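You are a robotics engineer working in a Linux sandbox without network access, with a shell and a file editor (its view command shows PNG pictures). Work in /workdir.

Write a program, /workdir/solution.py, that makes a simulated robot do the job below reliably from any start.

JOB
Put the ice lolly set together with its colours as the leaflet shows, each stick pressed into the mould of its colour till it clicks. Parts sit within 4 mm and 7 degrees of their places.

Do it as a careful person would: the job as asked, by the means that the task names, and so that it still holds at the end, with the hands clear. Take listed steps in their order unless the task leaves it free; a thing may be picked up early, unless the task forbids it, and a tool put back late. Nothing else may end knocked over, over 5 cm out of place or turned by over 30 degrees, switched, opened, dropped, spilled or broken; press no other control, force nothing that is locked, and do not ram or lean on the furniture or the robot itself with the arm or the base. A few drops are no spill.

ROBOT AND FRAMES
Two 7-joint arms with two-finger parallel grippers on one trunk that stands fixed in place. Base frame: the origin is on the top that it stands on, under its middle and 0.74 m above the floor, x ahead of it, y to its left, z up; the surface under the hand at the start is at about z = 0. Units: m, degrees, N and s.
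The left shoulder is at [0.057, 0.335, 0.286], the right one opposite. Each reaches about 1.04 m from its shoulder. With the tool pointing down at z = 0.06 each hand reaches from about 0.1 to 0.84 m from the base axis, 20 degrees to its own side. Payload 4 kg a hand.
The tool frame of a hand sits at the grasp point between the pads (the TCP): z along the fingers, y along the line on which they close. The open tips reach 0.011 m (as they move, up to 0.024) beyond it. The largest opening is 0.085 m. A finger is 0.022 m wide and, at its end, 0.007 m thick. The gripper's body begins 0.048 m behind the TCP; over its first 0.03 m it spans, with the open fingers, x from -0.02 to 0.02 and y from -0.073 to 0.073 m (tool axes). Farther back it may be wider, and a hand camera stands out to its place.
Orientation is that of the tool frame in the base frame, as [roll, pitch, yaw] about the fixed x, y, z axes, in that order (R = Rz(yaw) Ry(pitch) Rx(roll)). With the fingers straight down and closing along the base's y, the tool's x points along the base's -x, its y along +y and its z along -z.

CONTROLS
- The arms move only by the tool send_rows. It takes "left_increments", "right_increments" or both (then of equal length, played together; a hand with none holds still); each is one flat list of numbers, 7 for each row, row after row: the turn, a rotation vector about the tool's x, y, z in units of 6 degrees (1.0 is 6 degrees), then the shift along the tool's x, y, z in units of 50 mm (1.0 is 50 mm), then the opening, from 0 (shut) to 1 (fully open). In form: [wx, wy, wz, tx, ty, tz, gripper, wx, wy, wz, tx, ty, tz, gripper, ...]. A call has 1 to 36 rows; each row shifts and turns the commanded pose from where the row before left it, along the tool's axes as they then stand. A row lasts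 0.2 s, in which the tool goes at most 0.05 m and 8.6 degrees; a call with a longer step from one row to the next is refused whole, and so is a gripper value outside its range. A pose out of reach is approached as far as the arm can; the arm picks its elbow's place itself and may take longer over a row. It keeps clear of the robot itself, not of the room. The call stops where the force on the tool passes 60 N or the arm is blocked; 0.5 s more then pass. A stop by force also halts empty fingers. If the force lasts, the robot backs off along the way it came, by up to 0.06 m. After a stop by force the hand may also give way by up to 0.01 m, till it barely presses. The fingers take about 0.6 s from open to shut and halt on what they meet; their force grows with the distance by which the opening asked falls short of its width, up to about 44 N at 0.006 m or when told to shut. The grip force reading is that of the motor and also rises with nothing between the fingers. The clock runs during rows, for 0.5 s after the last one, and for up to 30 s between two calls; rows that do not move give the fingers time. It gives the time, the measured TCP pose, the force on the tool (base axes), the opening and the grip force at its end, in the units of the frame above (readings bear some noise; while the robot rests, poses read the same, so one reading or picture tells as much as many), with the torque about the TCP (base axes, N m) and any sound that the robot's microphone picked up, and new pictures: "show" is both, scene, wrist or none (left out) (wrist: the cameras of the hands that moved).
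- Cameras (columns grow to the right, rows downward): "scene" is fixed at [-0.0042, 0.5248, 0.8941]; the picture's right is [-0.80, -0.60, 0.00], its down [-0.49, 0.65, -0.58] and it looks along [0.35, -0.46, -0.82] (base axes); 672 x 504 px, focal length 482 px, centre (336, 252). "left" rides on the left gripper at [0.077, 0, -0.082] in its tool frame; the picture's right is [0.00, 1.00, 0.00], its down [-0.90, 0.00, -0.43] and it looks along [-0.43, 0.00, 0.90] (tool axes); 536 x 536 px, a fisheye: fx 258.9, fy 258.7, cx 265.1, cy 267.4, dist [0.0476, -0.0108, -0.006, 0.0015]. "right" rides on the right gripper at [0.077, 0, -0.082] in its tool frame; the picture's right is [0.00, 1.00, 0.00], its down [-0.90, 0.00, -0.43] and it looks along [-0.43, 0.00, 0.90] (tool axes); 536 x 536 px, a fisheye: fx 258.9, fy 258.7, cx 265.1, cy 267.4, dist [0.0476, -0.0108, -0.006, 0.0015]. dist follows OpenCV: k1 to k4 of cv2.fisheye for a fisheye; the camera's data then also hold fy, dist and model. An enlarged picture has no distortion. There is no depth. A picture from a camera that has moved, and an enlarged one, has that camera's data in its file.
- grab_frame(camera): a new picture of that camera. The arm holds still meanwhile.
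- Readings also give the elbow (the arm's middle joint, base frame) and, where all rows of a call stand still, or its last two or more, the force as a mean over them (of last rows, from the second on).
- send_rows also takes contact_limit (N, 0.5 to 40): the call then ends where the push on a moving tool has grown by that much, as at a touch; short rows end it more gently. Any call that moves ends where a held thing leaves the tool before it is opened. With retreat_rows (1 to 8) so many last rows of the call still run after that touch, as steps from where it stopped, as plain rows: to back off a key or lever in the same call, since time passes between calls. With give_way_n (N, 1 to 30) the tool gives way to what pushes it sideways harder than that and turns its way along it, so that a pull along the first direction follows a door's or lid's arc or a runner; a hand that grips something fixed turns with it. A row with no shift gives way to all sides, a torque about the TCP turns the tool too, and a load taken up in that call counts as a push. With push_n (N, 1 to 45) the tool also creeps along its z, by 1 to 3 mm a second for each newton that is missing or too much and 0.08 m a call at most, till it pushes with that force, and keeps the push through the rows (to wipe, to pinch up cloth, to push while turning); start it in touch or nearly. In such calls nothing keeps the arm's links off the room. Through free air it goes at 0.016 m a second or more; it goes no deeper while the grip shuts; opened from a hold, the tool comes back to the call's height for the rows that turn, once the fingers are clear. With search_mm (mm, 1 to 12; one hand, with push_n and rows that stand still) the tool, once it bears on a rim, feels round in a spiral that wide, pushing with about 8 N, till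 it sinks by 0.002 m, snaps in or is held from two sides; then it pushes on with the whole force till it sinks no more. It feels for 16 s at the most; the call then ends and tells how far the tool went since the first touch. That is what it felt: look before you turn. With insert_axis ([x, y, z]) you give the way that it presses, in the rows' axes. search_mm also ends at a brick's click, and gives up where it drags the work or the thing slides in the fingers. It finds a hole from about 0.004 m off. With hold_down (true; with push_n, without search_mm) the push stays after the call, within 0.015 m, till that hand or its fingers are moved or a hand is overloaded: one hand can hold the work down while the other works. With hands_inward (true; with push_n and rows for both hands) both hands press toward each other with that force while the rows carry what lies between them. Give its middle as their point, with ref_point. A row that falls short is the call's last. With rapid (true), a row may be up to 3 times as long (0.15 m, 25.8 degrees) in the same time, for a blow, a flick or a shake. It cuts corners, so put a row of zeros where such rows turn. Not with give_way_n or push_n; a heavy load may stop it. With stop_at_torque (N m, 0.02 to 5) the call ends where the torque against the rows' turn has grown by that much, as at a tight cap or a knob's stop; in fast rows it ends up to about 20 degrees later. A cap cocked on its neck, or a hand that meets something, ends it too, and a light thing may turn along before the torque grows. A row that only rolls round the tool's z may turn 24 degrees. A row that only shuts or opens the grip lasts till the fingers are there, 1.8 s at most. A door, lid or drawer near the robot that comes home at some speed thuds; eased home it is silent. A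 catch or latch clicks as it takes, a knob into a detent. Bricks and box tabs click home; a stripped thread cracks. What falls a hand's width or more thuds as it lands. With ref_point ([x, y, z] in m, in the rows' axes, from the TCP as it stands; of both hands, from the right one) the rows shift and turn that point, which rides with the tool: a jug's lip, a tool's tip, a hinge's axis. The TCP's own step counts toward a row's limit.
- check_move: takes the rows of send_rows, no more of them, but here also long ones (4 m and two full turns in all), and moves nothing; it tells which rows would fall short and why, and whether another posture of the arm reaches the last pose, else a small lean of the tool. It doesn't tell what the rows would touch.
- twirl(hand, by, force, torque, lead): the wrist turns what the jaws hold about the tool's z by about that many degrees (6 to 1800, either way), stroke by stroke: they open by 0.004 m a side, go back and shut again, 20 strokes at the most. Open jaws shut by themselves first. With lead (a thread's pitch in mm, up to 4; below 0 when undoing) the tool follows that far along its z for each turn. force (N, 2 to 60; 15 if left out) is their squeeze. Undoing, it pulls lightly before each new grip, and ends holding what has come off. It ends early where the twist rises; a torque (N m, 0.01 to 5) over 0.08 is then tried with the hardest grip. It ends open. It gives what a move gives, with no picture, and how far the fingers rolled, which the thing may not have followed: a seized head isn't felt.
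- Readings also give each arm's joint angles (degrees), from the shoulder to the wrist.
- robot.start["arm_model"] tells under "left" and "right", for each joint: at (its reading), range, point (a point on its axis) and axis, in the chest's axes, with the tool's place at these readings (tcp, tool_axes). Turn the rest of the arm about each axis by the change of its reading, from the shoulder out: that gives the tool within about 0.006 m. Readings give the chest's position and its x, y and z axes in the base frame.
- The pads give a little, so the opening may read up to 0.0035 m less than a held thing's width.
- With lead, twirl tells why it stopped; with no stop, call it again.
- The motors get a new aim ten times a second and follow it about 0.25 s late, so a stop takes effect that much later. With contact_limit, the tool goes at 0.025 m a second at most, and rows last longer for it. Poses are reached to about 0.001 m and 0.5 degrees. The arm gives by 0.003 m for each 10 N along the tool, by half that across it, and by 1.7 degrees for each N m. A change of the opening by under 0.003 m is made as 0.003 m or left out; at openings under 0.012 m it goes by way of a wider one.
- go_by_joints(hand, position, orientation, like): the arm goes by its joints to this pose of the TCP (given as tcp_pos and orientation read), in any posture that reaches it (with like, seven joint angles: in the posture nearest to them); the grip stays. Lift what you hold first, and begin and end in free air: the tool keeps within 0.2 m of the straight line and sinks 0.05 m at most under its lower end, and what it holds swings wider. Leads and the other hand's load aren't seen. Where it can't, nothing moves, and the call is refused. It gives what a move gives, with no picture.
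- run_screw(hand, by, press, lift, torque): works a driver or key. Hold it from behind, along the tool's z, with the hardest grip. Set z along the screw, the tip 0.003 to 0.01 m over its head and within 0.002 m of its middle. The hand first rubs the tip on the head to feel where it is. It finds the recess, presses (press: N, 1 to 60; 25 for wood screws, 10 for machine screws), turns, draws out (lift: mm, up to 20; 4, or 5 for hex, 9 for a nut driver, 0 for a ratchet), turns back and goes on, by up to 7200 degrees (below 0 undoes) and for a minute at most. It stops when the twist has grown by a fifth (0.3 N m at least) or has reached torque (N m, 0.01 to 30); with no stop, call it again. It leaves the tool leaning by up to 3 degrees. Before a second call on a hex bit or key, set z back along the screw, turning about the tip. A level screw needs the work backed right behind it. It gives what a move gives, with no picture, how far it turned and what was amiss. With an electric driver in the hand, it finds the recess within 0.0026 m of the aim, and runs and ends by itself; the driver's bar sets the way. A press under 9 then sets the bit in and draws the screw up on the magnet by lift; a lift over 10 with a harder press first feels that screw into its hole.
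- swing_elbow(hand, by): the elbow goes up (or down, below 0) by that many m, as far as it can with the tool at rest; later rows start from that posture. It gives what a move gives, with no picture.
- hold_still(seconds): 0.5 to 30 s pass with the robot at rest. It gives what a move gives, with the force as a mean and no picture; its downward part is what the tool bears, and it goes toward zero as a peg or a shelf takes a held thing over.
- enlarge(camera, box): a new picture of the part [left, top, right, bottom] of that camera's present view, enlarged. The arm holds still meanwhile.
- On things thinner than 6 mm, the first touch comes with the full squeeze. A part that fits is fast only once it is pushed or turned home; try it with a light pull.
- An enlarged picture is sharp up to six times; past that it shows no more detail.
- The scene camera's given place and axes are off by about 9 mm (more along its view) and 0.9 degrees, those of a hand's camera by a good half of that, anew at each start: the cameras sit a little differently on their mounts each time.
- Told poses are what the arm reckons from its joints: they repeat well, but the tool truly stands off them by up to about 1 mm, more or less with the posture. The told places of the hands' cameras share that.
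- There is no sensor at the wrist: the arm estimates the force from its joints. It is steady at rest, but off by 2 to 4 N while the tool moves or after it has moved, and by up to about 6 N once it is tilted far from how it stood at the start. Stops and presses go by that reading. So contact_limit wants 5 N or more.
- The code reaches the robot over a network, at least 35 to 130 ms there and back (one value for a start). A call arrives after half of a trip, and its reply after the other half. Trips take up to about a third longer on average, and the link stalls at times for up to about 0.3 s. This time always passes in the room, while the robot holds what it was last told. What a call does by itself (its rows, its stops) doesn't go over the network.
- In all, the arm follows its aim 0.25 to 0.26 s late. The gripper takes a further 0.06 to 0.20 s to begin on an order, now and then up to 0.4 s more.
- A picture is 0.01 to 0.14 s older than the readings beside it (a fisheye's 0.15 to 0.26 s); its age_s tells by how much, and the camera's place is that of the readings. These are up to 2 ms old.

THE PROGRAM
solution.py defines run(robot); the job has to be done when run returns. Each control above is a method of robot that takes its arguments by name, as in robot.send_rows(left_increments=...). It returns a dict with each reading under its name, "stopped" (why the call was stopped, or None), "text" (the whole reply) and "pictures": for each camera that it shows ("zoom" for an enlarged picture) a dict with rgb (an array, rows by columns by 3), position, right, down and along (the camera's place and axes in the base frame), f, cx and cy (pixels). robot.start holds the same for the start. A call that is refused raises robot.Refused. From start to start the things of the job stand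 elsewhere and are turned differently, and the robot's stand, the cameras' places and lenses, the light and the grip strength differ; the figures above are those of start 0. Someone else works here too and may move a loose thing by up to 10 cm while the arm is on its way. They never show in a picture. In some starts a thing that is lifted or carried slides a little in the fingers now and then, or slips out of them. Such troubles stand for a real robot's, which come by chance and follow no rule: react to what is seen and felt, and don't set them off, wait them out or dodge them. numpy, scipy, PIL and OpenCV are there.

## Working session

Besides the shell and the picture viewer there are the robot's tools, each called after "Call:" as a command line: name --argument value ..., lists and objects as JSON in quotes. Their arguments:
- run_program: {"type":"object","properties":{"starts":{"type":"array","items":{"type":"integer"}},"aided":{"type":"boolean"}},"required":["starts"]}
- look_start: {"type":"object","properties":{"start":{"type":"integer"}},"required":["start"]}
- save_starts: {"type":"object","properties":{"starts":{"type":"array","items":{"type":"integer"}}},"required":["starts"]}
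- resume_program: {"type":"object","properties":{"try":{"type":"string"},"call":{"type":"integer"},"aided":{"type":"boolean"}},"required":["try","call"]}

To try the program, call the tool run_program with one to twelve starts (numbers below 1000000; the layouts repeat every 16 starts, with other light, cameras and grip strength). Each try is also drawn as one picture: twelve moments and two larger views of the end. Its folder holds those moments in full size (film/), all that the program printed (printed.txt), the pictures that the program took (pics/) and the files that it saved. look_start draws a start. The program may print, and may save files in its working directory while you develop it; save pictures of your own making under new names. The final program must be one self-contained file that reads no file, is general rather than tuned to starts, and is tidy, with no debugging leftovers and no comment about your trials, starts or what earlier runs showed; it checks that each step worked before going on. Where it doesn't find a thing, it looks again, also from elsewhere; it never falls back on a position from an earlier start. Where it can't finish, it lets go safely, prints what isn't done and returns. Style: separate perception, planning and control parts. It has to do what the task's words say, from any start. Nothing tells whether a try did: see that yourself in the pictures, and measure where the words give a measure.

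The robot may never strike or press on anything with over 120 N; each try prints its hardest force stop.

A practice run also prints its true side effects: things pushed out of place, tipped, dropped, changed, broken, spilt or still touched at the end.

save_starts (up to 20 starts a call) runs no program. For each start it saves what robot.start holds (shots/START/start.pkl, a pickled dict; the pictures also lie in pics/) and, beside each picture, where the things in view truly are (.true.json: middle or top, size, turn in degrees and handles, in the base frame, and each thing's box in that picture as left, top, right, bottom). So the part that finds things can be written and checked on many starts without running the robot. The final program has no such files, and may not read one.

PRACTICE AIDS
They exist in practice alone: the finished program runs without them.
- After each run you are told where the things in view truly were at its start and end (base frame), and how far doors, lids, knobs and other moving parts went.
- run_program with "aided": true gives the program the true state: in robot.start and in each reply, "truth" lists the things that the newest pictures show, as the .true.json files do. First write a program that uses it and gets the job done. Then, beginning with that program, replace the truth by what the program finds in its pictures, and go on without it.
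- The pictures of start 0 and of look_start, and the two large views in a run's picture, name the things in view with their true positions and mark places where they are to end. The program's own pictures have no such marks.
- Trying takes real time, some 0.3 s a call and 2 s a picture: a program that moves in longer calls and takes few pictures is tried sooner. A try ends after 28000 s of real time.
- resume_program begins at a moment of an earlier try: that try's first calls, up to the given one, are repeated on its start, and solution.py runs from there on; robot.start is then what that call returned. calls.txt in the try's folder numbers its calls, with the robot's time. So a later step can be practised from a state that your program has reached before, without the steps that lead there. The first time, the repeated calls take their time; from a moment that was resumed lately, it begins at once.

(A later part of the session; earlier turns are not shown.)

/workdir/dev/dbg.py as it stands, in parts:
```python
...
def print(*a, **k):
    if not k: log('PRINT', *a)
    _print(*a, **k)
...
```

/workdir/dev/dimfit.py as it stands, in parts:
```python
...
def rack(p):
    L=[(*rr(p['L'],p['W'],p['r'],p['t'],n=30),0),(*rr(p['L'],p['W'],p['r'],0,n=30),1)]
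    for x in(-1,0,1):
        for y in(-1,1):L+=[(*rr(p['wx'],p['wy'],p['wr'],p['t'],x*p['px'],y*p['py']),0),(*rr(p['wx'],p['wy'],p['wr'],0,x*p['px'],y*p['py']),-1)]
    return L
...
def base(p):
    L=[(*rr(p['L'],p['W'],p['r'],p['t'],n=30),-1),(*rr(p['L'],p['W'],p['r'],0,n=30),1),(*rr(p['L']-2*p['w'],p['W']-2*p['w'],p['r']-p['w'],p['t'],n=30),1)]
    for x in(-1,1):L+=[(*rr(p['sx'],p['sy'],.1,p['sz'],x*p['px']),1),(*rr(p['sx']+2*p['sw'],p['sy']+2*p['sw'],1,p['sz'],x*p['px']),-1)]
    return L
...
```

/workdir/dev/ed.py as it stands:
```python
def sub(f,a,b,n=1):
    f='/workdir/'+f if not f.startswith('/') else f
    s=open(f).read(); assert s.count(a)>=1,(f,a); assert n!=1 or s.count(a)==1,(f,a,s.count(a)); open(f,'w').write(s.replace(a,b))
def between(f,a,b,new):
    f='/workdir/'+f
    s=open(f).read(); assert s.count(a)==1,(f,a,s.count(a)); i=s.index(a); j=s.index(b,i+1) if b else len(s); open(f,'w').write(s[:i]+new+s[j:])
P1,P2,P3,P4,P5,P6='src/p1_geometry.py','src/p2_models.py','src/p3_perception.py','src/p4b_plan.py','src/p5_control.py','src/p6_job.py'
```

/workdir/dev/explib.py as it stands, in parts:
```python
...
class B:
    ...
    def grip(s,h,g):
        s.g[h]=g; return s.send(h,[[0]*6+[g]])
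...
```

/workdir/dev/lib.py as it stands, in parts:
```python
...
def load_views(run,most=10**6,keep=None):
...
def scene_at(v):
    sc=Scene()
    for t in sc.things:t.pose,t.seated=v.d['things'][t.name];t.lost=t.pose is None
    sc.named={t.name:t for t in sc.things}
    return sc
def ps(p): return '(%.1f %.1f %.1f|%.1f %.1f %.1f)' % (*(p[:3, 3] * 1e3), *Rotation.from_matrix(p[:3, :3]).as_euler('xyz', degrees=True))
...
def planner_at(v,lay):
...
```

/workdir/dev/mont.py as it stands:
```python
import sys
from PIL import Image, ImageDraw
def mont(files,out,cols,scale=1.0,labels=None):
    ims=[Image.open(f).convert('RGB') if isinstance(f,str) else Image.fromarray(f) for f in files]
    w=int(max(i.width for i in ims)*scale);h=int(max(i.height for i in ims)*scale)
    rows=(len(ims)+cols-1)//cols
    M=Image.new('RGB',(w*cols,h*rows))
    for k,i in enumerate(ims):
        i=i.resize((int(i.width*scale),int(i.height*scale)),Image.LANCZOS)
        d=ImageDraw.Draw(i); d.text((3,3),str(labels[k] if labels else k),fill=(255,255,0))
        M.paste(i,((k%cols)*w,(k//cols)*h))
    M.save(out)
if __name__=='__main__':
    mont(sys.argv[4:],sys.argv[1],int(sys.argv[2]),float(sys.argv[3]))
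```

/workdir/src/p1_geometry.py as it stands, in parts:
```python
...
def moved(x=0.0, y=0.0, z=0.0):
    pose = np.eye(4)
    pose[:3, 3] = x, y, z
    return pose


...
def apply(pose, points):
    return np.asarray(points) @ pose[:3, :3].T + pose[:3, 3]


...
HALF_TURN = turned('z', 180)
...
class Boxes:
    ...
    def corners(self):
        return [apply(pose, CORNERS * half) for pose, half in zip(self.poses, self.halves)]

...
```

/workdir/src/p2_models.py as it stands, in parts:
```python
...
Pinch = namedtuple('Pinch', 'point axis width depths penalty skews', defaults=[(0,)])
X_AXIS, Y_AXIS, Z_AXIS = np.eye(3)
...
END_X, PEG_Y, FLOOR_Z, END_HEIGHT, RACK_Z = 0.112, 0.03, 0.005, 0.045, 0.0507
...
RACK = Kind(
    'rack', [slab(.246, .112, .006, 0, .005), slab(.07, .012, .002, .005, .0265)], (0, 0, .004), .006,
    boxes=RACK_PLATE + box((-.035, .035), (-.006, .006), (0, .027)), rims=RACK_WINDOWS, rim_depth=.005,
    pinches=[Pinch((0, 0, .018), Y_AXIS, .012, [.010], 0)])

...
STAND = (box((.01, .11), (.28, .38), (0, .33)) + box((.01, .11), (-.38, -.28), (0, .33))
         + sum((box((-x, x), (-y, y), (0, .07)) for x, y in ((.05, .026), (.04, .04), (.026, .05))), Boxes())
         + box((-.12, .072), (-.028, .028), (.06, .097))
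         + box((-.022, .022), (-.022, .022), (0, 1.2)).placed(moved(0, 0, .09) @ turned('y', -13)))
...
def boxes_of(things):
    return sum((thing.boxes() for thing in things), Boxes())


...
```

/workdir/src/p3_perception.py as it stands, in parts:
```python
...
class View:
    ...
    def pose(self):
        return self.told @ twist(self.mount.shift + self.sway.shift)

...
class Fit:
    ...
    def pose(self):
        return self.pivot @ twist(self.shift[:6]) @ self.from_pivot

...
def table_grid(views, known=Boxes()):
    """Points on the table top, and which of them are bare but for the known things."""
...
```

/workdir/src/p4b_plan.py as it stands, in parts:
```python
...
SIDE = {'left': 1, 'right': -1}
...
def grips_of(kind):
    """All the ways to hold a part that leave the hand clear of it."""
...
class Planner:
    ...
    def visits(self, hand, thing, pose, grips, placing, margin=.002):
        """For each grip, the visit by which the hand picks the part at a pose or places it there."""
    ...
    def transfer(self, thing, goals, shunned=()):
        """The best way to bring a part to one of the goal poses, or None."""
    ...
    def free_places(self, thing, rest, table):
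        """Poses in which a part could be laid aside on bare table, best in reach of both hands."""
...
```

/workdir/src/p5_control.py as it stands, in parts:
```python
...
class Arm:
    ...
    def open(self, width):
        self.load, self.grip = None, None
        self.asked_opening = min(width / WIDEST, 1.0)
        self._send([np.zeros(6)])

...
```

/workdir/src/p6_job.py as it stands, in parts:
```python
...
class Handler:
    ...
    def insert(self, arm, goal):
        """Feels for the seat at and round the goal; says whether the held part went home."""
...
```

```bash
cd /workdir; cat > /tmp/a5.py <<'E'
import sys;sys.path.insert(0,'/workdir/dev')
from lib import *
V=load_views('025_start58',40,keep=lambda n,d:n<13 or n in(34,35,40))
v=V[35];S,P=planner_at(v,10)
table=table_grid(V[1:13],boxes_of(scene_at(V[34]).parts))
def seats(): return [S.base.pose@moved(z=RACK_Z)@tw for tw in (np.eye(4),HALF_TURN)]
def leads(place):
    laid=copy.copy(S.rack);laid.pose=place;return P.transfer(laid,seats())
free=P.free_places(S.rack,np.eye(4),table)
for p in free[::2]:
    l=leads(p);print(ps(p),l and round(l.cost,1), [h for h in SIDE if any(P.visits(h,S.rack,p,grips_of(RACK),True))])
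import matplotlib;matplotlib.use('Agg')
E
cat >> /tmp/a5.py <<'E'
E
sed -i '/matplotlib/d' /tmp/a5.py; cat >> /tmp/a5.py <<'E'
im=np.zeros((900,900,3),np.uint8)
def px(p): return (int(450-p[1]*700),int(800-p[0]*800))
for p,b in zip(table.points,table.bare): cv2.circle(im,px(p),3,(0,120,0) if b else (0,0,255),-1)
for t in S.things[1:]:
    cv2.polylines(im,[cv2.convexHull(np.array([px(p) for p in apply(t.pose,t.kind.points)]))],True,(255,255,255),1)
for c in STAND.corners(): cv2.polylines(im,[cv2.convexHull(np.array([px(p) for p in c]))],True,(255,255,0),1)
for p in free[::2]: cv2.polylines(im,[cv2.convexHull(np.array([px(q) for q in apply(p,RACK.points)]))],True,(0,255,255),1)
cv2.imwrite('/tmp/m.png',im)
RACK.pinches=[Pinch((0, 0, .018), Y_AXIS, .012, [.010,.006], 0)];grips_of.cache_clear()
for h in SIDE:
    vs=P.visits(h,S.rack,seats()[0],grips_of(RACK),True)
    print(h,[(round(float(x.cost),1),ps(x.grip.pose)) for x in vs if x])
    vs=P.visits(h,S.rack,S.rack.pose,grips_of(RACK),False)
    print(h,'pick',[(round(float(x.cost),1),ps(x.grip.pose)) for x in vs if x])
l=P.transfer(S.rack,seats());print(l and (l.cost,l.picking.hand,ps(l.picking.grip.pose)))
E
python /tmp/a5.py
```

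```text
(220.0 -140.0 0.0|0.0 0.0 -135.0) None ['left', 'right']
(220.0 -140.0 0.0|0.0 0.0 45.0) None ['left', 'right']
(220.0 -120.0 0.0|0.0 0.0 135.0) None ['left', 'right']
(220.0 -120.0 0.0|0.0 0.0 -45.0) None ['left', 'right']
(260.0 -40.0 0.0|0.0 0.0 0.0) 1.0 ['left', 'right']
(260.0 -40.0 0.0|0.0 0.0 180.0) 1.0 ['left', 'right']
(140.0 -100.0 0.0|0.0 0.0 -90.0) None ['left']
(140.0 -100.0 0.0|0.0 0.0 90.0) None ['left']
(160.0 -200.0 0.0|0.0 0.0 180.0) None ['left']
(160.0 -200.0 0.0|0.0 0.0 0.0) None ['left']
left [(2.2, '(4.7 0.0 35.6|180.0 -15.0 180.0)'), (1.9, '(4.7 0.0 35.6|180.0 15.0 0.0)'), (3.6, '(9.1 0.0 33.8|180.0 -30.0 180.0)'), (3.2, '(9.1 0.0 33.8|180.0 30.0 0.0)'), (6.5, '(12.9 0.0 30.9|180.0 -45.0 180.0)'), (5.9, '(12.9 0.0 30.9|180.0 45.0 0.0)'), (2.7, '(4.7 0.0 35.6|180.0 -15.0 180.0)'), (2.4, '(4.7 0.0 35.6|180.0 15.0 0.0)'), (4.1, '(9.1 0.0 33.8|180.0 -30.0 180.0)'), (3.7, '(9.1 0.0 33.8|180.0 30.0 0.0)'), (7.0, '(12.9 0.0 30.9|180.0 -45.0 180.0)'), (6.4, '(12.9 0.0 30.9|180.0 45.0 0.0)')]
left pick [(0.2, '(-0.0 0.0 32.2|180.0 0.0 180.0)'), (1.0, '(-0.0 0.0 32.2|180.0 0.0 0.0)'), (0.7, '(-0.0 0.0 32.2|180.0 0.0 180.0)'), (1.5, '(-0.0 0.0 32.2|180.0 0.0 0.0)'), (2.5, '(-9.1 0.0 33.8|180.0 30.0 180.0)'), (4.2, '(-9.1 0.0 33.8|180.0 -30.0 0.0)'), (1.0, '(-4.7 0.0 35.6|180.0 15.0 180.0)'), (2.2, '(-4.7 0.0 35.6|180.0 -15.0 0.0)'), (0.6, '(-0.0 0.0 36.2|180.0 0.0 180.0)'), (1.4, '(-0.0 0.0 36.2|180.0 0.0 0.0)'), (1.0, '(4.7 0.0 35.6|180.0 -15.0 180.0)'), (1.4, '(4.7 0.0 35.6|180.0 15.0 0.0)'), (2.5, '(9.1 0.0 33.8|180.0 -30.0 180.0)'), (2.8, '(9.1 0.0 33.8|180.0 30.0 0.0)'), (3.0, '(-9.1 0.0 33.8|180.0 30.0 180.0)'), (4.7, '(-9.1 0.0 33.8|180.0 -30.0 0.0)'), (1.5, '(-4.7 0.0 35.6|180.0 15.0 180.0)'), (2.7, '(-4.7 0.0 35.6|180.0 -15.0 0.0)'), (1.1, '(-0.0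 0.0 36.2|180.0 0.0 180.0)'), (1.9, '(-0.0 0.0 36.2|180.0 0.0 0.0)'), (1.5, '(4.7 0.0 35.6|180.0 -15.0 180.0)'), (1.9, '(4.7 0.0 35.6|180.0 15.0 0.0)'), (3.0, '(9.1 0.0 33.8|180.0 -30.0 180.0)'), (3.3, '(9.1 0.0 33.8|180.0 30.0 0.0)')]
right [(0.3, '(-0.0 0.0 32.2|180.0 0.0 180.0)'), (1.6, '(-0.0 0.0 32.2|180.0 0.0 0.0)'), (0.8, '(-0.0 0.0 32.2|180.0 0.0 180.0)'), (2.1, '(-0.0 0.0 32.2|180.0 0.0 0.0)'), (1.7, '(-4.7 0.0 35.6|180.0 15.0 180.0)'), (3.1, '(-4.7 0.0 35.6|180.0 -15.0 0.0)'), (0.8, '(-0.0 0.0 36.2|180.0 0.0 180.0)'), (2.1, '(-0.0 0.0 36.2|180.0 0.0 0.0)'), (1.4, '(4.7 0.0 35.6|180.0 -15.0 180.0)'), (1.8, '(4.7 0.0 35.6|180.0 15.0 0.0)'), (7.0, '(12.9 0.0 30.9|180.0 -45.0 180.0)'), (7.6, '(12.9 0.0 30.9|180.0 45.0 0.0)'), (2.2, '(-4.7 0.0 35.6|180.0 15.0 180.0)'), (3.6, '(-4.7 0.0 35.6|180.0 -15.0 0.0)'), (1.3, '(-0.0 0.0 36.2|180.0 0.0 180.0)'), (2.6, '(-0.0 0.0 36.2|180.0 0.0 0.0)'), (1.9, '(4.7 0.0 35.6|180.0 -15.0 180.0)'), (2.3, '(4.7 0.0 35.6|180.0 15.0 0.0)'), (7.5, '(12.9 0.0 30.9|180.0 -45.0 180.0)'), (8.1, '(12.9 0.0 30.9|180.0 45.0 0.0)')]
right pick [(2.2, '(4.7 0.0 35.6|180.0 -15.0 180.0)'), (2.0, '(4.7 0.0 35.6|180.0 15.0 0.0)'), (2.8, '(9.1 0.0 33.8|180.0 -30.0 180.0)'), (2.3, '(9.1 0.0 33.8|180.0 30.0 0.0)'), (6.2, '(12.9 0.0 30.9|180.0 -45.0 180.0)'), (2.7, '(4.7 0.0 35.6|180.0 -15.0 180.0)'), (2.5, '(4.7 0.0 35.6|180.0 15.0 0.0)'), (3.3, '(9.1 0.0 33.8|180.0 -30.0 180.0)'), (2.8, '(9.1 0.0 33.8|180.0 30.0 0.0)'), (6.7, '(12.9 0.0 30.9|180.0 -45.0 180.0)')]
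(np.float64(2.9128246040580867), 'left', '(-4.7 0.0 35.6|180.0 15.0 180.0)')
```

View /tmp/m.png

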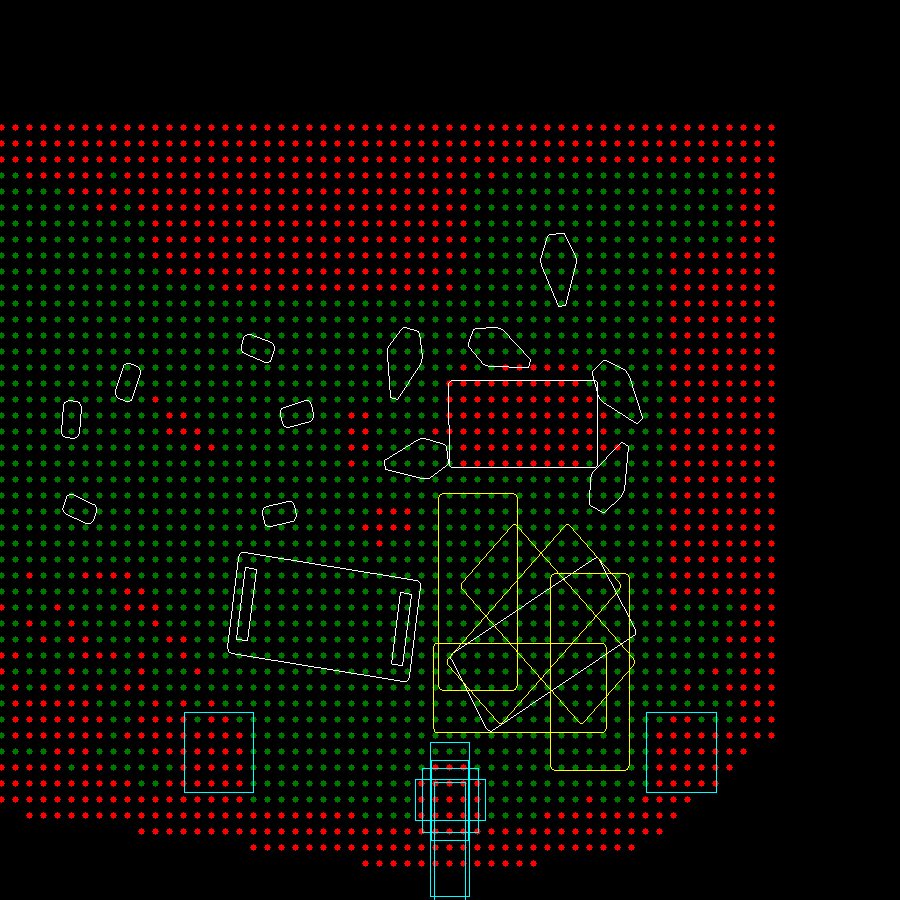

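```bash
cd /workdir; cat > /tmp/e2.py <<'E'
exec(open('/workdir/dev/ed.py').read())
sub(P2,'''pinches=[Pinch((0, 0, .018), Y_AXIS, .012, [.010], 0)])''','''pinches=[Pinch((0, 0, .018), Y_AXIS, .012, [.010, .006], 0)])''')
E
python /tmp/e2.py; grep -n "PRINT\|ABSENT\|LOCATE" runs/025_start55/log.txt | cut -c1-200; echo; grep -n "PRINT\|ABSENT\|LOCATE" runs/025_start53/log.txt | cut -c1-200; echo;  grep -n "PRINT\|ABSENT\|LOCATE" runs/025_start58/log.txt | cut -c1-200; python dev/stays.py 025
```

```text
23:   63 LOCATE purple mould
349: 1276 PRINT Looking everything over: a part has come out of its place.
362: 1285 LOCATE purple mould
406: 1385 PRINT The set is put together.

23:   68 LOCATE green mould
25:   68 LOCATE red stick
62:  325 PRINT Trying again: the second end did not go home.
94:  421 PRINT Looking everything over: the rack slipped out of the left hand.
101:  448 LOCATE rack
189:  713 PRINT Looking everything over: the green mould slipped out of the left hand.
193:  718   ABSENT v105 ['rack', 'green mould']
196:  724   ABSENT v106 ['rack', 'green mould']
199:  738   ABSENT v107 ['rack', 'green mould']
201:  738 LOCATE rack
211:  738 LOCATE green mould
227:  867 PRINT Looking everything over: the purple mould slipped out of the right hand.
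230:  880 LOCATE rack
242:  880 LOCATE purple mould
253:  938 PRINT Trying again: it is unclear how the purple mould sits in the left hand.
256:  955 PRINT Trying again: it is unclear how the purple mould sits in the left hand.
261:  979 PRINT Trying again: the right arm does not get where it should.
263:  994 LOCATE purple mould
310: 1194 PRINT Trying again: the purple mould did not go home.
328: 1245 PRINT Looking everything over: the orange stick slipped out of the left hand.
331: 1260   ABSENT v166 ['green stick']
333: 1271   ABSENT v167 ['green stick']
347: 1271 LOCATE green mould
350: 1276   ABSENT v168 ['green stick']
352: 1282   ABSENT v169 ['orange stick']
356: 1282 LOCATE orange stick
360: 1293 LOCATE green stick
498: 1789   ABSENT v263 ['green stick']
499: 1789 PRINT Trying again: the green stick is not where it was.
500: 1789 LOCATE green stick
557: 1950 PRINT The set is put together.

23:   70 LOCATE red mould
75:  299   ABSENT v42 ['rack']
76:  299 PRINT Trying again: the rack is not where it was.
77:  299 LOCATE rack
121:  476 PRINT Looking everything over: there is no way to bring the rack to its place.
184:  688 PRINT Looking everything over: there is no way to bring the rack to its place.
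233:  846 PRINT Looking everything over: a part has come out of its place.
238:  858 LOCATE first end
298: 1069 PRINT Looking everything over: there is no way to bring the rack to its place.
361: 1274 PRINT Looking everything over: there is no way to bring the rack to its place.
362: 1283 PRINT Not done: rack, red mould, orange mould, yellow mould, green mould, blue mould, purple mould, red stick, orange stick, yellow stick, green stick, blue stick, purple stick.
025_start49 aflet v221/221 q0.74 d3 block v220/221 q0.82 d2
025_start50 aflet v204/204 q0.79 d4 block v204/204 q0.90 d1
025_start51 aflet v212/212 q0.78 d3 block v212/212 q0.89 d1
025_start52 aflet v234/235 q0.73 d3 block v235/235 q0.80 d0
025_start53 aflet v295/297 q0.74 d2 block v297/297 q0.73 d1
025_start54 aflet v229/229 q0.75 d2 block v229/229 q0.85 d2
025_start55 aflet v238/259 q0.79 d5 block v258/259 q0.73 d2
025_start56 aflet v238/238 q0.75 d5 block v238/238 q0.75 d2
025_start57 aflet v263/263 q0.72 d1 block v263/263 q0.89 d2
025_start58 aflet v166/166 q0.75 d2 block v165/166 q0.85 d2
025_start59 aflet v215/227 q0.79 d5 block v209/227 q0.79 d2
```

```bash
cd /workdir; sed -n 300,406p runs/025_start55/log.txt | cut -c1-190; sed -n 222,245p runs/025_start58/log.txt | cut -c1-190
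```

```text
 1065 PLAN #674 green stick ('1.7', None, None, 'left p0 lean1 pen0') 0.2s
 1080    held green stick v204 q0.80 f0.96 n102 (317.9 270.9 203.8|0.2 0.0 179.2) shift [-0.3 -0.1  1.2 -0.1  0.1  0.1 -0.1] 0.8s
 1080    seated green mould v204 q0.41 f0.75 n128 (318.3 269.4 4.5|-0.2 0.6 179.3) shift [-0.5 -2.5 -0.5  0.2 -0.6 -0.1  0.2] 
 1080    refit rack v204 q0.69 f0.73 n135 (251.4 239.3 50.8|-0.0 0.0 179.4) shift [-0.4 -0.2  0.1  0.  -0.   0.1  0.4] 
 1080    seated green mould v204 q0.42 f0.77 n127 (318.4 269.2 4.4|-0.1 0.7 179.2) shift [-0.  -2.5 -0.6  0.1 -0.7 -0.2  0.2] 
 1086    held green stick v206 q0.80 f0.92 n102 (317.3 268.7 155.7|0.1 -0.4 179.2) shift [ 0.2  0.4 -0.8  0.  -0.1 -0.1  0.3] 0.8s
 1086    seated green mould v206 q0.62 f0.82 n112 (317.0 269.2 5.2|-0.4 0.1 178.9) shift [-0.8 -2.8  0.2  0.4 -0.1 -0.6 -0.1] 
 1086    refit rack v206 q0.76 f0.75 n116 (250.6 238.7 50.8|0.0 0.0 178.8) shift [-0.8 -0.5  0.1 -0.  -0.  -0.6  0.1] 
 1086    seated green mould v206 q0.60 f0.79 n114 (317.0 268.8 5.2|-0.1 0.1 178.8) shift [-0.3 -1.7  0.2  0.1 -0.1 -0.  -0.1] 
 1090   insert (316.4 269.5 150.2|-0.1 0.1 179.1) goal (316.9 268.6 85.0|0.0 0.0 178.8)
 1098    #695 send l {'contact_limit': 6.0} [316.6 269.6 115.8] F [ 0.8  1.2 -1.7] w11.9 row 8 :  heard: snap
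 1098   inserted True [-0.2  0.2 -1.8]
 1100    refit rack v208 q0.81 f0.68 n265 (251.1 238.9 50.7|0.0 0.0 178.9) shift [ 0.5  0.2  0.  -0.  -0.   0.1  0.2] 
 1100    seated green stick v208 q0.70 f0.78 n148 (317.3 269.0 81.9|0.1 0.5 178.8) shift [-0.5 -1.6 -3.1 -0.1 -0.5 -0.1 -0.3] 
 1100    seated green stick v208 q0.63 f0.90 n145 (315.9 268.7 78.6|0.8 1.4 178.8) shift [-2.1 -1.8 -6.4 -0.8 -1.4 -0.1 -0.3] 
 1100 PLAN #699 purple stick ('5.0', 'left p2 lean1 pen0', 'right p0 lean52 pen0', 'right p0 lean0 pen0') 0.9s
 1105    refit purple stick v210 q0.84 f0.91 n201 (390.5 69.7 11.3|105.4 -0.0 -99.0) shift [-2.9  0.7 -3.9  0.1  0.6 -0.   0.3] 
 1108    refit purple stick v212 q0.84 f0.86 n374 (390.6 69.6 11.9|105.6 0.0 -99.1) shift [ 0.1 -0.1 -3.2  0.  -0.2 -0.1  0.1] 
 1111    #709 send l {'contact_limit': 6.0} [424.3  64.8  39.9] F [-0.1  0.  -0.2] w32.8 
 1114 PLAN #711 purple stick ('4.5', None, 'right p0 lean53 pen0', 'right p0 lean0 pen0') 0.2s
 1124    held purple stick v214 q0.73 f1.00 n54 (501.1 111.9 123.5|52.4 0.7 0.9) shift [ 1.3 -0.4  2.1 -3.3 -0.1 -1.  -0. ] 0.7s
 1124    held purple stick v216 q0.78 f1.00 n132 (497.7 115.4 121.4|52.3 -0.0 -0.2) shift [ 3.9 -2.5 -1.5  0.4 -0.   1.3 -0. ] 0.6s
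 1131    held purple stick v218 q0.84 f1.00 n297 (497.6 115.3 121.5|52.0 -0.2 -0.3) shift [-0.   0.   0.2 -0.1 -0.3  0.2 -0.1] 1.2s
 1137    #729 send r {'contact_limit': 6.0} [497.2  90.1 141.4] F [0.1 2.  1.3] w33.5 
 1141    held purple stick v220 q0.76 f0.97 n87 (497.4 112.7 120.8|51.6 2.5 3.1) shift [ 1.9  2.   3.4 -0.5  2.7  0.1 -0.2] 0.7s
 1141 PLAN #734 purple stick None 0.2s
 1141 PLAN #734 purple stick ('3.1', None, 'left p2 lean37 pen0', 'left p2 lean1 pen0') 11.9s
 1192    held purple stick v222 q0.82 f0.97 n99 (498.7 233.9 122.7|-67.2 1.1 -179.5) shift [-1.2 -2.5  6.4  0.5  3.8 -0.2  0. ] 0.7s
 1192    held purple stick v224 q0.88 f0.98 n172 (497.8 228.9 121.6|-66.5 1.0 -179.5) shift [ 0.9 -2.5 -4.2  0.7  0.1  0.1  0. ] 0.8s
 1199    held purple stick v226 q0.91 f0.98 n312 (497.8 229.2 121.9|-66.8 1.0 -179.4) shift [-0.   0.2  0.1 -0.3  0.1 -0.  -0.1] 1.4s
 1206    #755 send l {'contact_limit': 6.0} [497.7 271.5 119.5] F [0.3 0.7 1. ] w32.8 
 1210    held purple stick v228 q0.70 f0.96 n51 (498.1 229.8 122.8|-67.3 1.3 -179.1) shift [-0.3  0.1 -1.4 -0.4  0.5 -0.   0. ] 0.7s
 1210 PLAN #760 purple stick ('0.3', None, None, 'left p2 lean1 pen0') 11.3s
 1255    held purple stick v230 q0.70 f0.96 n51 (299.6 -80.5 135.3|-106.4 -0.4 89.8) shift [-0.9  0.2  0.1  0.4  0.6  0.5  0. ] 0.6s
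 1263    #769 send l {'contact_limit': 6.0} [335.5 -79.3  37.3] F [ 0.8  0.1 -1.5] w10.8 
 1266  look_at [251.1 238.9   5. ]
 1276    refit rack v233 q0.68 f0.60 n644 (251.9 238.2 50.0|-0.1 -0.0 178.9) shift [ 0.8 -0.7 -0.7  0.1  0.  -0.   0.1] 
 1276    seated red stick v233 q0.70 f0.72 n179 (315.8 204.5 81.8|-1.0 0.4 179.0) shift [-1.6  0.3 -3.2  1.  -0.4  0.1 -0.2] 
 1276    seated red stick v233 q0.67 f0.70 n180 (315.7 204.5 81.4|-1.3 0.5 178.9) shift [-1.7  0.3 -3.6  1.3 -0.6  0.  -0.1] 
 1276    seated orange stick v233 q0.65 f0.70 n179 (250.5 205.7 83.7|-0.5 0.2 179.2) shift [-0.8  0.4 -1.3  0.5 -0.2  0.4 -0.2] 
 1276    seated orange stick v233 q0.68 f0.73 n165 (250.4 205.8 82.6|-2.5 1.4 178.9) shift [-1.2  0.  -2.4  2.5 -1.4  0.  -0.2] 
 1276    seated yellow stick v233 q0.68 f0.70 n159 (184.5 206.9 82.2|-0.2 0.1 178.6) shift [-0.8  0.4 -2.8  0.2 -0.1 -0.2 -0.2] 
 1276    seated yellow stick v233 q0.69 f0.72 n159 (184.3 206.9 81.7|-0.3 -0.3 178.4) shift [-0.9  0.3 -3.3  0.3  0.3 -0.5 -0.1] 
 1276    seated green stick v233 q0.78 f0.87 n145 (318.5 269.7 83.4|-0.2 -0.1 179.0) shift [-0.1 -0.3 -1.6  0.2  0.1  0.1 -0.4] 
 1276    seated green stick v233 q0.76 f0.82 n145 (318.5 269.7 82.7|0.0 -0.8 179.2) shift [ 0.1 -0.2 -2.3 -0.   0.8  0.3 -0.4] 
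 1276    seated blue stick v233 q0.78 f0.84 n166 (252.3 270.8 83.8|0.2 0.4 178.4) shift [-0.4 -0.3 -1.2 -0.2 -0.4 -0.5 -0.4] 
 1276    seated blue stick v233 q0.77 f0.80 n167 (252.3 270.8 83.7|0.3 0.9 178.4) shift [-0.5 -0.3 -1.3 -0.4 -0.9 -0.5 -0.4] 
 1276    seated purple mould v233 q0.50 f0.63 n223 (187.1 271.1 2.4|1.0 0.9 178.6) shift [-0.4 -0.4 -2.7 -1.  -0.8 -0.3 -0.4] 
 1276    seated purple mould v233 q0.61 f0.76 n219 (185.6 267.2 0.9|4.1 0.3 178.4) shift [-1.1 -0.9 -4.3 -4.1 -0.2 -0.5 -0.4] 
 1276 PRINT Looking everything over: a part has come out of its place.
 1276  look_at [251.9 238.2   5. ]
 1285    refit rack v236 q0.81 f0.85 n759 (252.4 238.7 49.7|-0.1 -0.1 178.9) shift [ 0.4  0.4 -1.   0.1  0.1  0.   0.1] 
 1285    seated red stick v236 q0.75 f0.78 n181 (316.2 205.0 83.0|-0.0 -0.1 179.1) shift [-1.5  0.5 -2.   0.   0.1  0.2 -0.4] 
 1285    seated red stick v236 q0.76 f0.82 n182 (316.2 204.9 82.7|-0.0 0.1 179.0) shift [-1.5  0.5 -2.3 -0.  -0.1  0.1 -0.3] 
 1285    seated orange stick v236 q0.73 f0.78 n180 (250.7 205.8 83.2|-0.6 0.4 178.9) shift [-1.1  0.1 -1.8  0.5 -0.4 -0.1 -0.2] 
 1285    seated orange stick v236 q0.71 f0.77 n180 (250.6 205.7 82.4|-0.6 0.8 178.8) shift [-1.3 -0.  -2.6  0.5 -0.8 -0.1 -0. ] 
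 1285    seated yellow stick v236 q0.69 f0.72 n159 (185.2 207.3 82.7|-0.0 0.2 178.6) shift [-0.6  0.4 -2.3  0.  -0.2 -0.3 -0.2] 
 1285    seated yellow stick v236 q0.72 f0.72 n161 (185.0 207.3 82.1|-0.2 0.1 178.9) shift [-0.8  0.4 -2.9  0.2 -0.1 -0.1 -0.1] 
 1285    seated green stick v236 q0.76 f0.76 n146 (318.9 270.1 83.7|0.0 0.2 179.3) shift [-0.1 -0.3 -1.3 -0.  -0.2  0.4 -0.4] 
 1285    seated green stick v236 q0.76 f0.76 n145 (318.9 270.2 83.2|0.1 -0.3 179.4) shift [ 0.  -0.3 -1.8 -0.1  0.3  0.5 -0.3] 
 1285    seated blue stick v236 q0.74 f0.78 n156 (252.6 271.2 84.0|0.8 0.4 178.5) shift [-0.4 -0.3 -1.  -0.8 -0.4 -0.4 -0.4] 
 1285    seated blue stick v236 q0.76 f0.80 n156 (252.6 271.1 84.0|1.6 1.7 178.4) shift [-0.7 -0.2 -1.  -1.6 -1.7 -0.6 -0.3] 
 1285 LOCATE purple mould
 1285  look_at [180. 280.   0.]
 1290    seated purple mould v238 q0.64 f0.74 n203 (187.5 273.2 2.3|-0.4 0.8 178.6) shift [-0.3 -0.1 -2.7  0.4 -0.8 -0.3 -0.1] 
 1290    seated purple mould v238 q0.68 f0.76 n200 (189.6 273.4 1.9|-0.6 2.2 178.7) shift [ 0.2 -0.1 -3.1  0.5 -2.3 -0.2 -0.1] 
 1290 PLAN #788 purple stick ('4.7', 'left p2 lean1 pen0', 'right p0 lean52 pen0', 'right p0 lean0 pen0') 0.8s
 1296    refit purple stick v240 q0.85 f0.90 n201 (299.1 -79.6 11.1|-105.4 0.2 89.9) shift [-0.9  0.4 -4.3 -0.2  0.6 -0.1  0.3] 
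 1299    refit purple stick v242 q0.87 f0.88 n375 (299.0 -79.5 11.2|-105.4 0.3 89.8) shift [-0.1  0.1 -3.9 -0.1 -0.1 -0.1  0.2] 
 1304    #800 send l {'contact_limit': 6.0} [333.1 -79.4  39.3] F [ 1.1  0.1 -1.1] w32.8 
 1308 PLAN #802 purple stick ('4.5', None, 'right p0 lean53 pen0', 'right p0 lean0 pen0') 0.2s
 1318    held purple stick v244 q0.70 f0.95 n51 (500.5 110.9 124.6|-51.9 0.1 -178.5) shift [ 1.7  0.3 -2.1 -1.4 -0.5 -0.7  0.1] 0.7s
 1318    held purple stick v246 q0.85 f1.00 n132 (497.3 115.7 121.7|-52.2 0.6 179.4) shift [ 5.1 -1.7 -2.3  1.3  0.3  1.6 -0.1] 0.6s
 1322    held purple stick v248 q0.84 f0.87 n297 (497.4 115.1 122.2|-51.8 1.0 179.0) shift [-0.6  0.4  0.3  0.  -0.4  0.6 -0.2] 1.1s
 1326    #815 send r {'contact_limit': 6.0} [496.1  90.3 142.9] F [-0.3  2.4  1.2] w33.8 
 1330    held purple stick v250 q0.79 f0.92 n101 (496.6 114.7 121.4|-51.9 -0.2 180.0) shift [ 0.   0.9  0.2  0.1 -1.5  0.4 -0.1] 0.6s
 1330 PLAN #820 purple stick ('2.0', None, None, 'right p0 lean2 pen0') 0.2s
 1343    held purple stick v252 q0.80 f0.94 n94 (187.0 273.0 204.0|-0.2 0.2 179.3) shift [-0.1 -0.4  0.8 -0.1  0.1 -0.3  0. ] 0.6s
 1343    seated purple mould v252 q0.56 f0.86 n110 (186.5 270.9 5.1|0.0 0.3 178.5) shift [-0.8 -2.   0.1 -0.  -0.3 -0.4 -0.2] 
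 1343    refit rack v252 q0.65 f0.64 n233 (251.2 241.3 50.7|0.0 0.0 179.3) shift [-1.2  2.7  0.  -0.  -0.   0.4  0.2] 
 1343    seated purple mould v252 q0.60 f0.86 n104 (185.9 270.8 4.9|0.0 0.3 178.5) shift [ 0.1 -4.2 -0.1 -0.1 -0.3 -0.8 -0.2] 
 1349    held purple stick v254 q0.81 f0.97 n93 (185.2 271.1 155.4|0.4 -0.0 179.1) shift [ 0.   0.1  0.2 -0.1 -0.1  0.1  0.1] 0.7s
 1349    seated purple mould v254 q0.63 f0.84 n90 (185.5 271.2 5.1|-0.3 -0.1 177.9) shift [ 0.1 -4.3  0.1  0.3  0.1 -1.3 -0.1] 
 1349    refit rack v254 q0.79 f0.78 n238 (251.0 240.0 50.5|0.0 -0.0 179.1) shift [-0.2 -1.4 -0.2 -0.   0.  -0.2 -0. ] 
 1349    seated purple mould v254 q0.62 f0.83 n89 (185.5 271.1 5.1|-0.2 -0.1 178.0) shift [ 0.1 -3.1  0.1  0.2  0.1 -1.1 -0.1] 
 1351   insert (186.0 270.5 150.1|-0.1 -0.2 179.2) goal (185.7 270.7 85.0|0.0 0.0 179.1)
 1359    #837 send r {'contact_limit': 6.0} [184.8 272.7 117.5] F [2.3 0.7 1.7] w11.9 row 8 : 
 1362    #838 send r {'contact_limit': 25} [185.1 272.7 113.5] F [-1.   0.8  1.2] w11.9 row 13 :  heard: snap
 1362   inserted True [-0.1  0.4 -4.8]
 1364    refit rack v256 q0.70 f0.77 n333 (251.1 239.4 50.2|0.0 0.1 178.9) shift [ 0.1 -0.5 -0.5 -0.  -0.1 -0.2 -0.2] 
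 1364    seated purple stick v256 q0.76 f0.77 n136 (185.9 270.8 82.4|-0.0 0.1 179.2) shift [ 0.1 -2.8 -2.6  0.  -0.1  0.3 -0.2] 
 1364    seated purple stick v256 q0.82 f0.98 n135 (185.4 270.8 80.9|0.5 0.7 179.2) shift [-0.5 -2.8 -4.1 -0.5 -0.7  0.2  0.2] 
 1364  look_at [251.1 239.4   5. ]
 1376    refit rack v259 q0.75 f0.69 n581 (251.6 237.4 50.6|-0.0 0.0 178.7) shift [ 0.4 -2.  -0.1  0.  -0.  -0.2  0.1] 
 1376    seated red stick v259 q0.83 f0.89 n164 (315.6 203.7 85.1|0.2 0.2 178.2) shift [-1.3  0.8  0.1 -0.2 -0.2 -0.6 -0.5] 
 1376    seated red stick v259 q0.83 f0.89 n164 (315.6 203.7 85.1|0.4 0.4 178.2) shift [-1.3  0.8  0.1 -0.4 -0.4 -0.5 -0.5] 
 1376    seated orange stick v259 q0.78 f0.84 n168 (250.1 204.6 85.2|0.2 0.2 178.1) shift [-0.8  0.2  0.2 -0.2 -0.2 -0.6 -0.3] 
 1376    seated orange stick v259 q0.79 f0.86 n167 (250.1 204.6 85.3|0.2 0.3 178.1) shift [-0.8  0.2  0.3 -0.3 -0.3 -0.7 -0.3] 
 1376    seated yellow stick v259 q0.78 f0.84 n160 (185.9 206.6 84.5|-0.1 0.6 179.3) shift [ 0.9  0.7 -0.5  0.1 -0.6  0.5 -0.2] 
 1376    seated yellow stick v259 q0.78 f0.83 n161 (185.9 206.6 84.5|-0.2 1.1 179.5) shift [ 0.8  0.7 -0.5  0.2 -1.1  0.8 -0.2] 
 1376    seated green stick v259 q0.79 f0.87 n156 (317.6 268.4 84.7|-0.4 -0.1 178.5) shift [-0.7 -0.7 -0.3  0.4  0.1 -0.2 -0.3] 
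 1376    seated green stick v259 q0.80 f0.88 n165 (317.5 268.4 84.6|-0.6 0.1 178.5) shift [-0.8 -0.7 -0.4  0.6 -0.1 -0.2 -0.3] 
 1376    seated blue stick v259 q0.75 f0.80 n165 (251.6 269.8 85.3|-0.4 0.0 178.7) shift [-0.7 -0.7  0.3  0.4 -0.  -0.1 -0.4] 
 1376    seated blue stick v259 q0.74 f0.77 n165 (251.6 269.8 85.5|-0.7 -0.2 178.6) shift [-0.7 -0.7  0.5  0.7  0.2 -0.2 -0.4] 
 1376    seated purple stick v259 q0.78 f0.81 n163 (187.7 271.4 85.0|-0.7 0.3 179.2) shift [ 1.4 -0.6 -0.   0.7 -0.3  0.5 -0.3] 
 1376    seated purple stick v259 q0.75 f0.79 n167 (187.8 271.5 84.7|-0.9 0.7 179.2) shift [ 1.4 -0.6 -0.3  0.9 -0.7  0.5 -0.3] 
 1385 PRINT The set is put together.
  806    refit rack v106 q0.90 f0.88 n1042 (159.9 -160.4 -0.1|-0.0 0.1 0.2) shift [ 0.1  0.1 -0.1 -0.   0.1 -0.  -0.6] 
  812    #434 send l {'contact_limit': 6.0} [ 159.8 -160.1   31.9] F [ 0.1  1.5 -0.7] w34.0 
  815 PLAN #436 rack ('0.2', None, None, 'left p0 lean0 pen0') 0.2s
  820    held rack v107 q0.94 f0.94 n562 (160.2 -159.2 119.4|-0.0 0.1 0.0) shift [-0.   1.3  1.3 -0.1 -0.1  0.3 -0. ] 1.8s
  830    #443 send l {'contact_limit': 6.0} [ 159.4 -161.5   32.1] F [ 0.  -0.1  1.7] w12.1 
  833  look_at [227.6 180.8   5. ]
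  846    refit base v110 q0.87 f0.79 n675 (228.2 180.6 -0.6|0.0 0.0 -97.9) shift [ 0.7 -0.2 -0.6  0.  -0.   0.   0.1] 
  846    seated second end v110 q0.82 f0.89 n128 (243.6 293.1 2.6|0.2 -0.1 -98.2) shift [-0.   1.6 -2.4 -0.1 -0.1 -0.3 -0. ] 
  846    seated second end v110 q0.80 f0.87 n126 (242.8 294.7 -1.1|-0.9 -1.9 -97.6) shift [-0.2  4.  -6.2 -1.8  1.1  0.3  0.1] 
  846    seated first end v110 q0.44 f0.38 n89 (212.6 70.4 4.3|0.1 0.1 -98.9) shift [-0.3  0.6 -0.7  0.1 -0.1 -1.  -0. ] 
  846    seated first end v110 q0.65 f0.73 n98 (212.3 70.3 0.9|-0.2 -0.7 -98.3) shift [-0.4  0.9 -4.1 -0.6  0.3 -0.4 -0.1] 
  846 PRINT Looking everything over: a part has come out of its place.
  846  look_at [228.2 180.6   5. ]
  858    refit base v113 q0.78 f0.71 n841 (227.2 181.1 0.3|0.0 -0.0 -97.9) shift [-1.   0.4  0.3 -0.  -0.  -0.  -0.2] 
  858    seated second end v113 q0.82 f0.95 n113 (243.1 292.3 3.9|0.2 -0.2 -98.1) shift [ 0.4  0.4 -1.1 -0.2 -0.2 -0.2 -0.1] 
  858    seated second end v113 q0.83 f0.95 n112 (243.2 292.7 3.2|0.3 0.1 -98.4) shift [ 0.5  0.7 -1.8  0.  -0.3 -0.4  0. ] 
  858 LOCATE first end
  858  look_at [220.  60.   0.]
  870    seated first end v115 q0.84 f0.97 n118 (212.4 70.5 4.9|-0.3 -0.2 -98.0) shift [ 0.8  0.4 -0.1 -0.1  0.3 -0.1 -0.1] 
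  870    seated first end v115 q0.86 f0.96 n152 (212.5 71.1 4.8|-0.3 0.7 -98.1) shift [ 0.9  0.5 -0.2  0.7  0.2 -0.1 -0.1] 
  870 PLAN #470 rack None 0.0s
  870 PLAN #470 rack ('0.6', 'left p0 lean0 pen0', None, 'left p0 lean0 pen0') 0.1s
  876    refit rack v116 q0.91 f0.90 n493 (158.9 -160.6 0.2|-0.0 0.1 -0.0) shift [-1.1 -0.6  0.2 -0.   0.1 -0.  -0.5] 
  881    refit rack v117 q0.91 f0.89 n1036 (159.0 -160.5 -0.1|0.0 0.1 -0.1) shift [ 0.2  0.1 -0.1  0.   0.1 -0.1 -0.6] 
```

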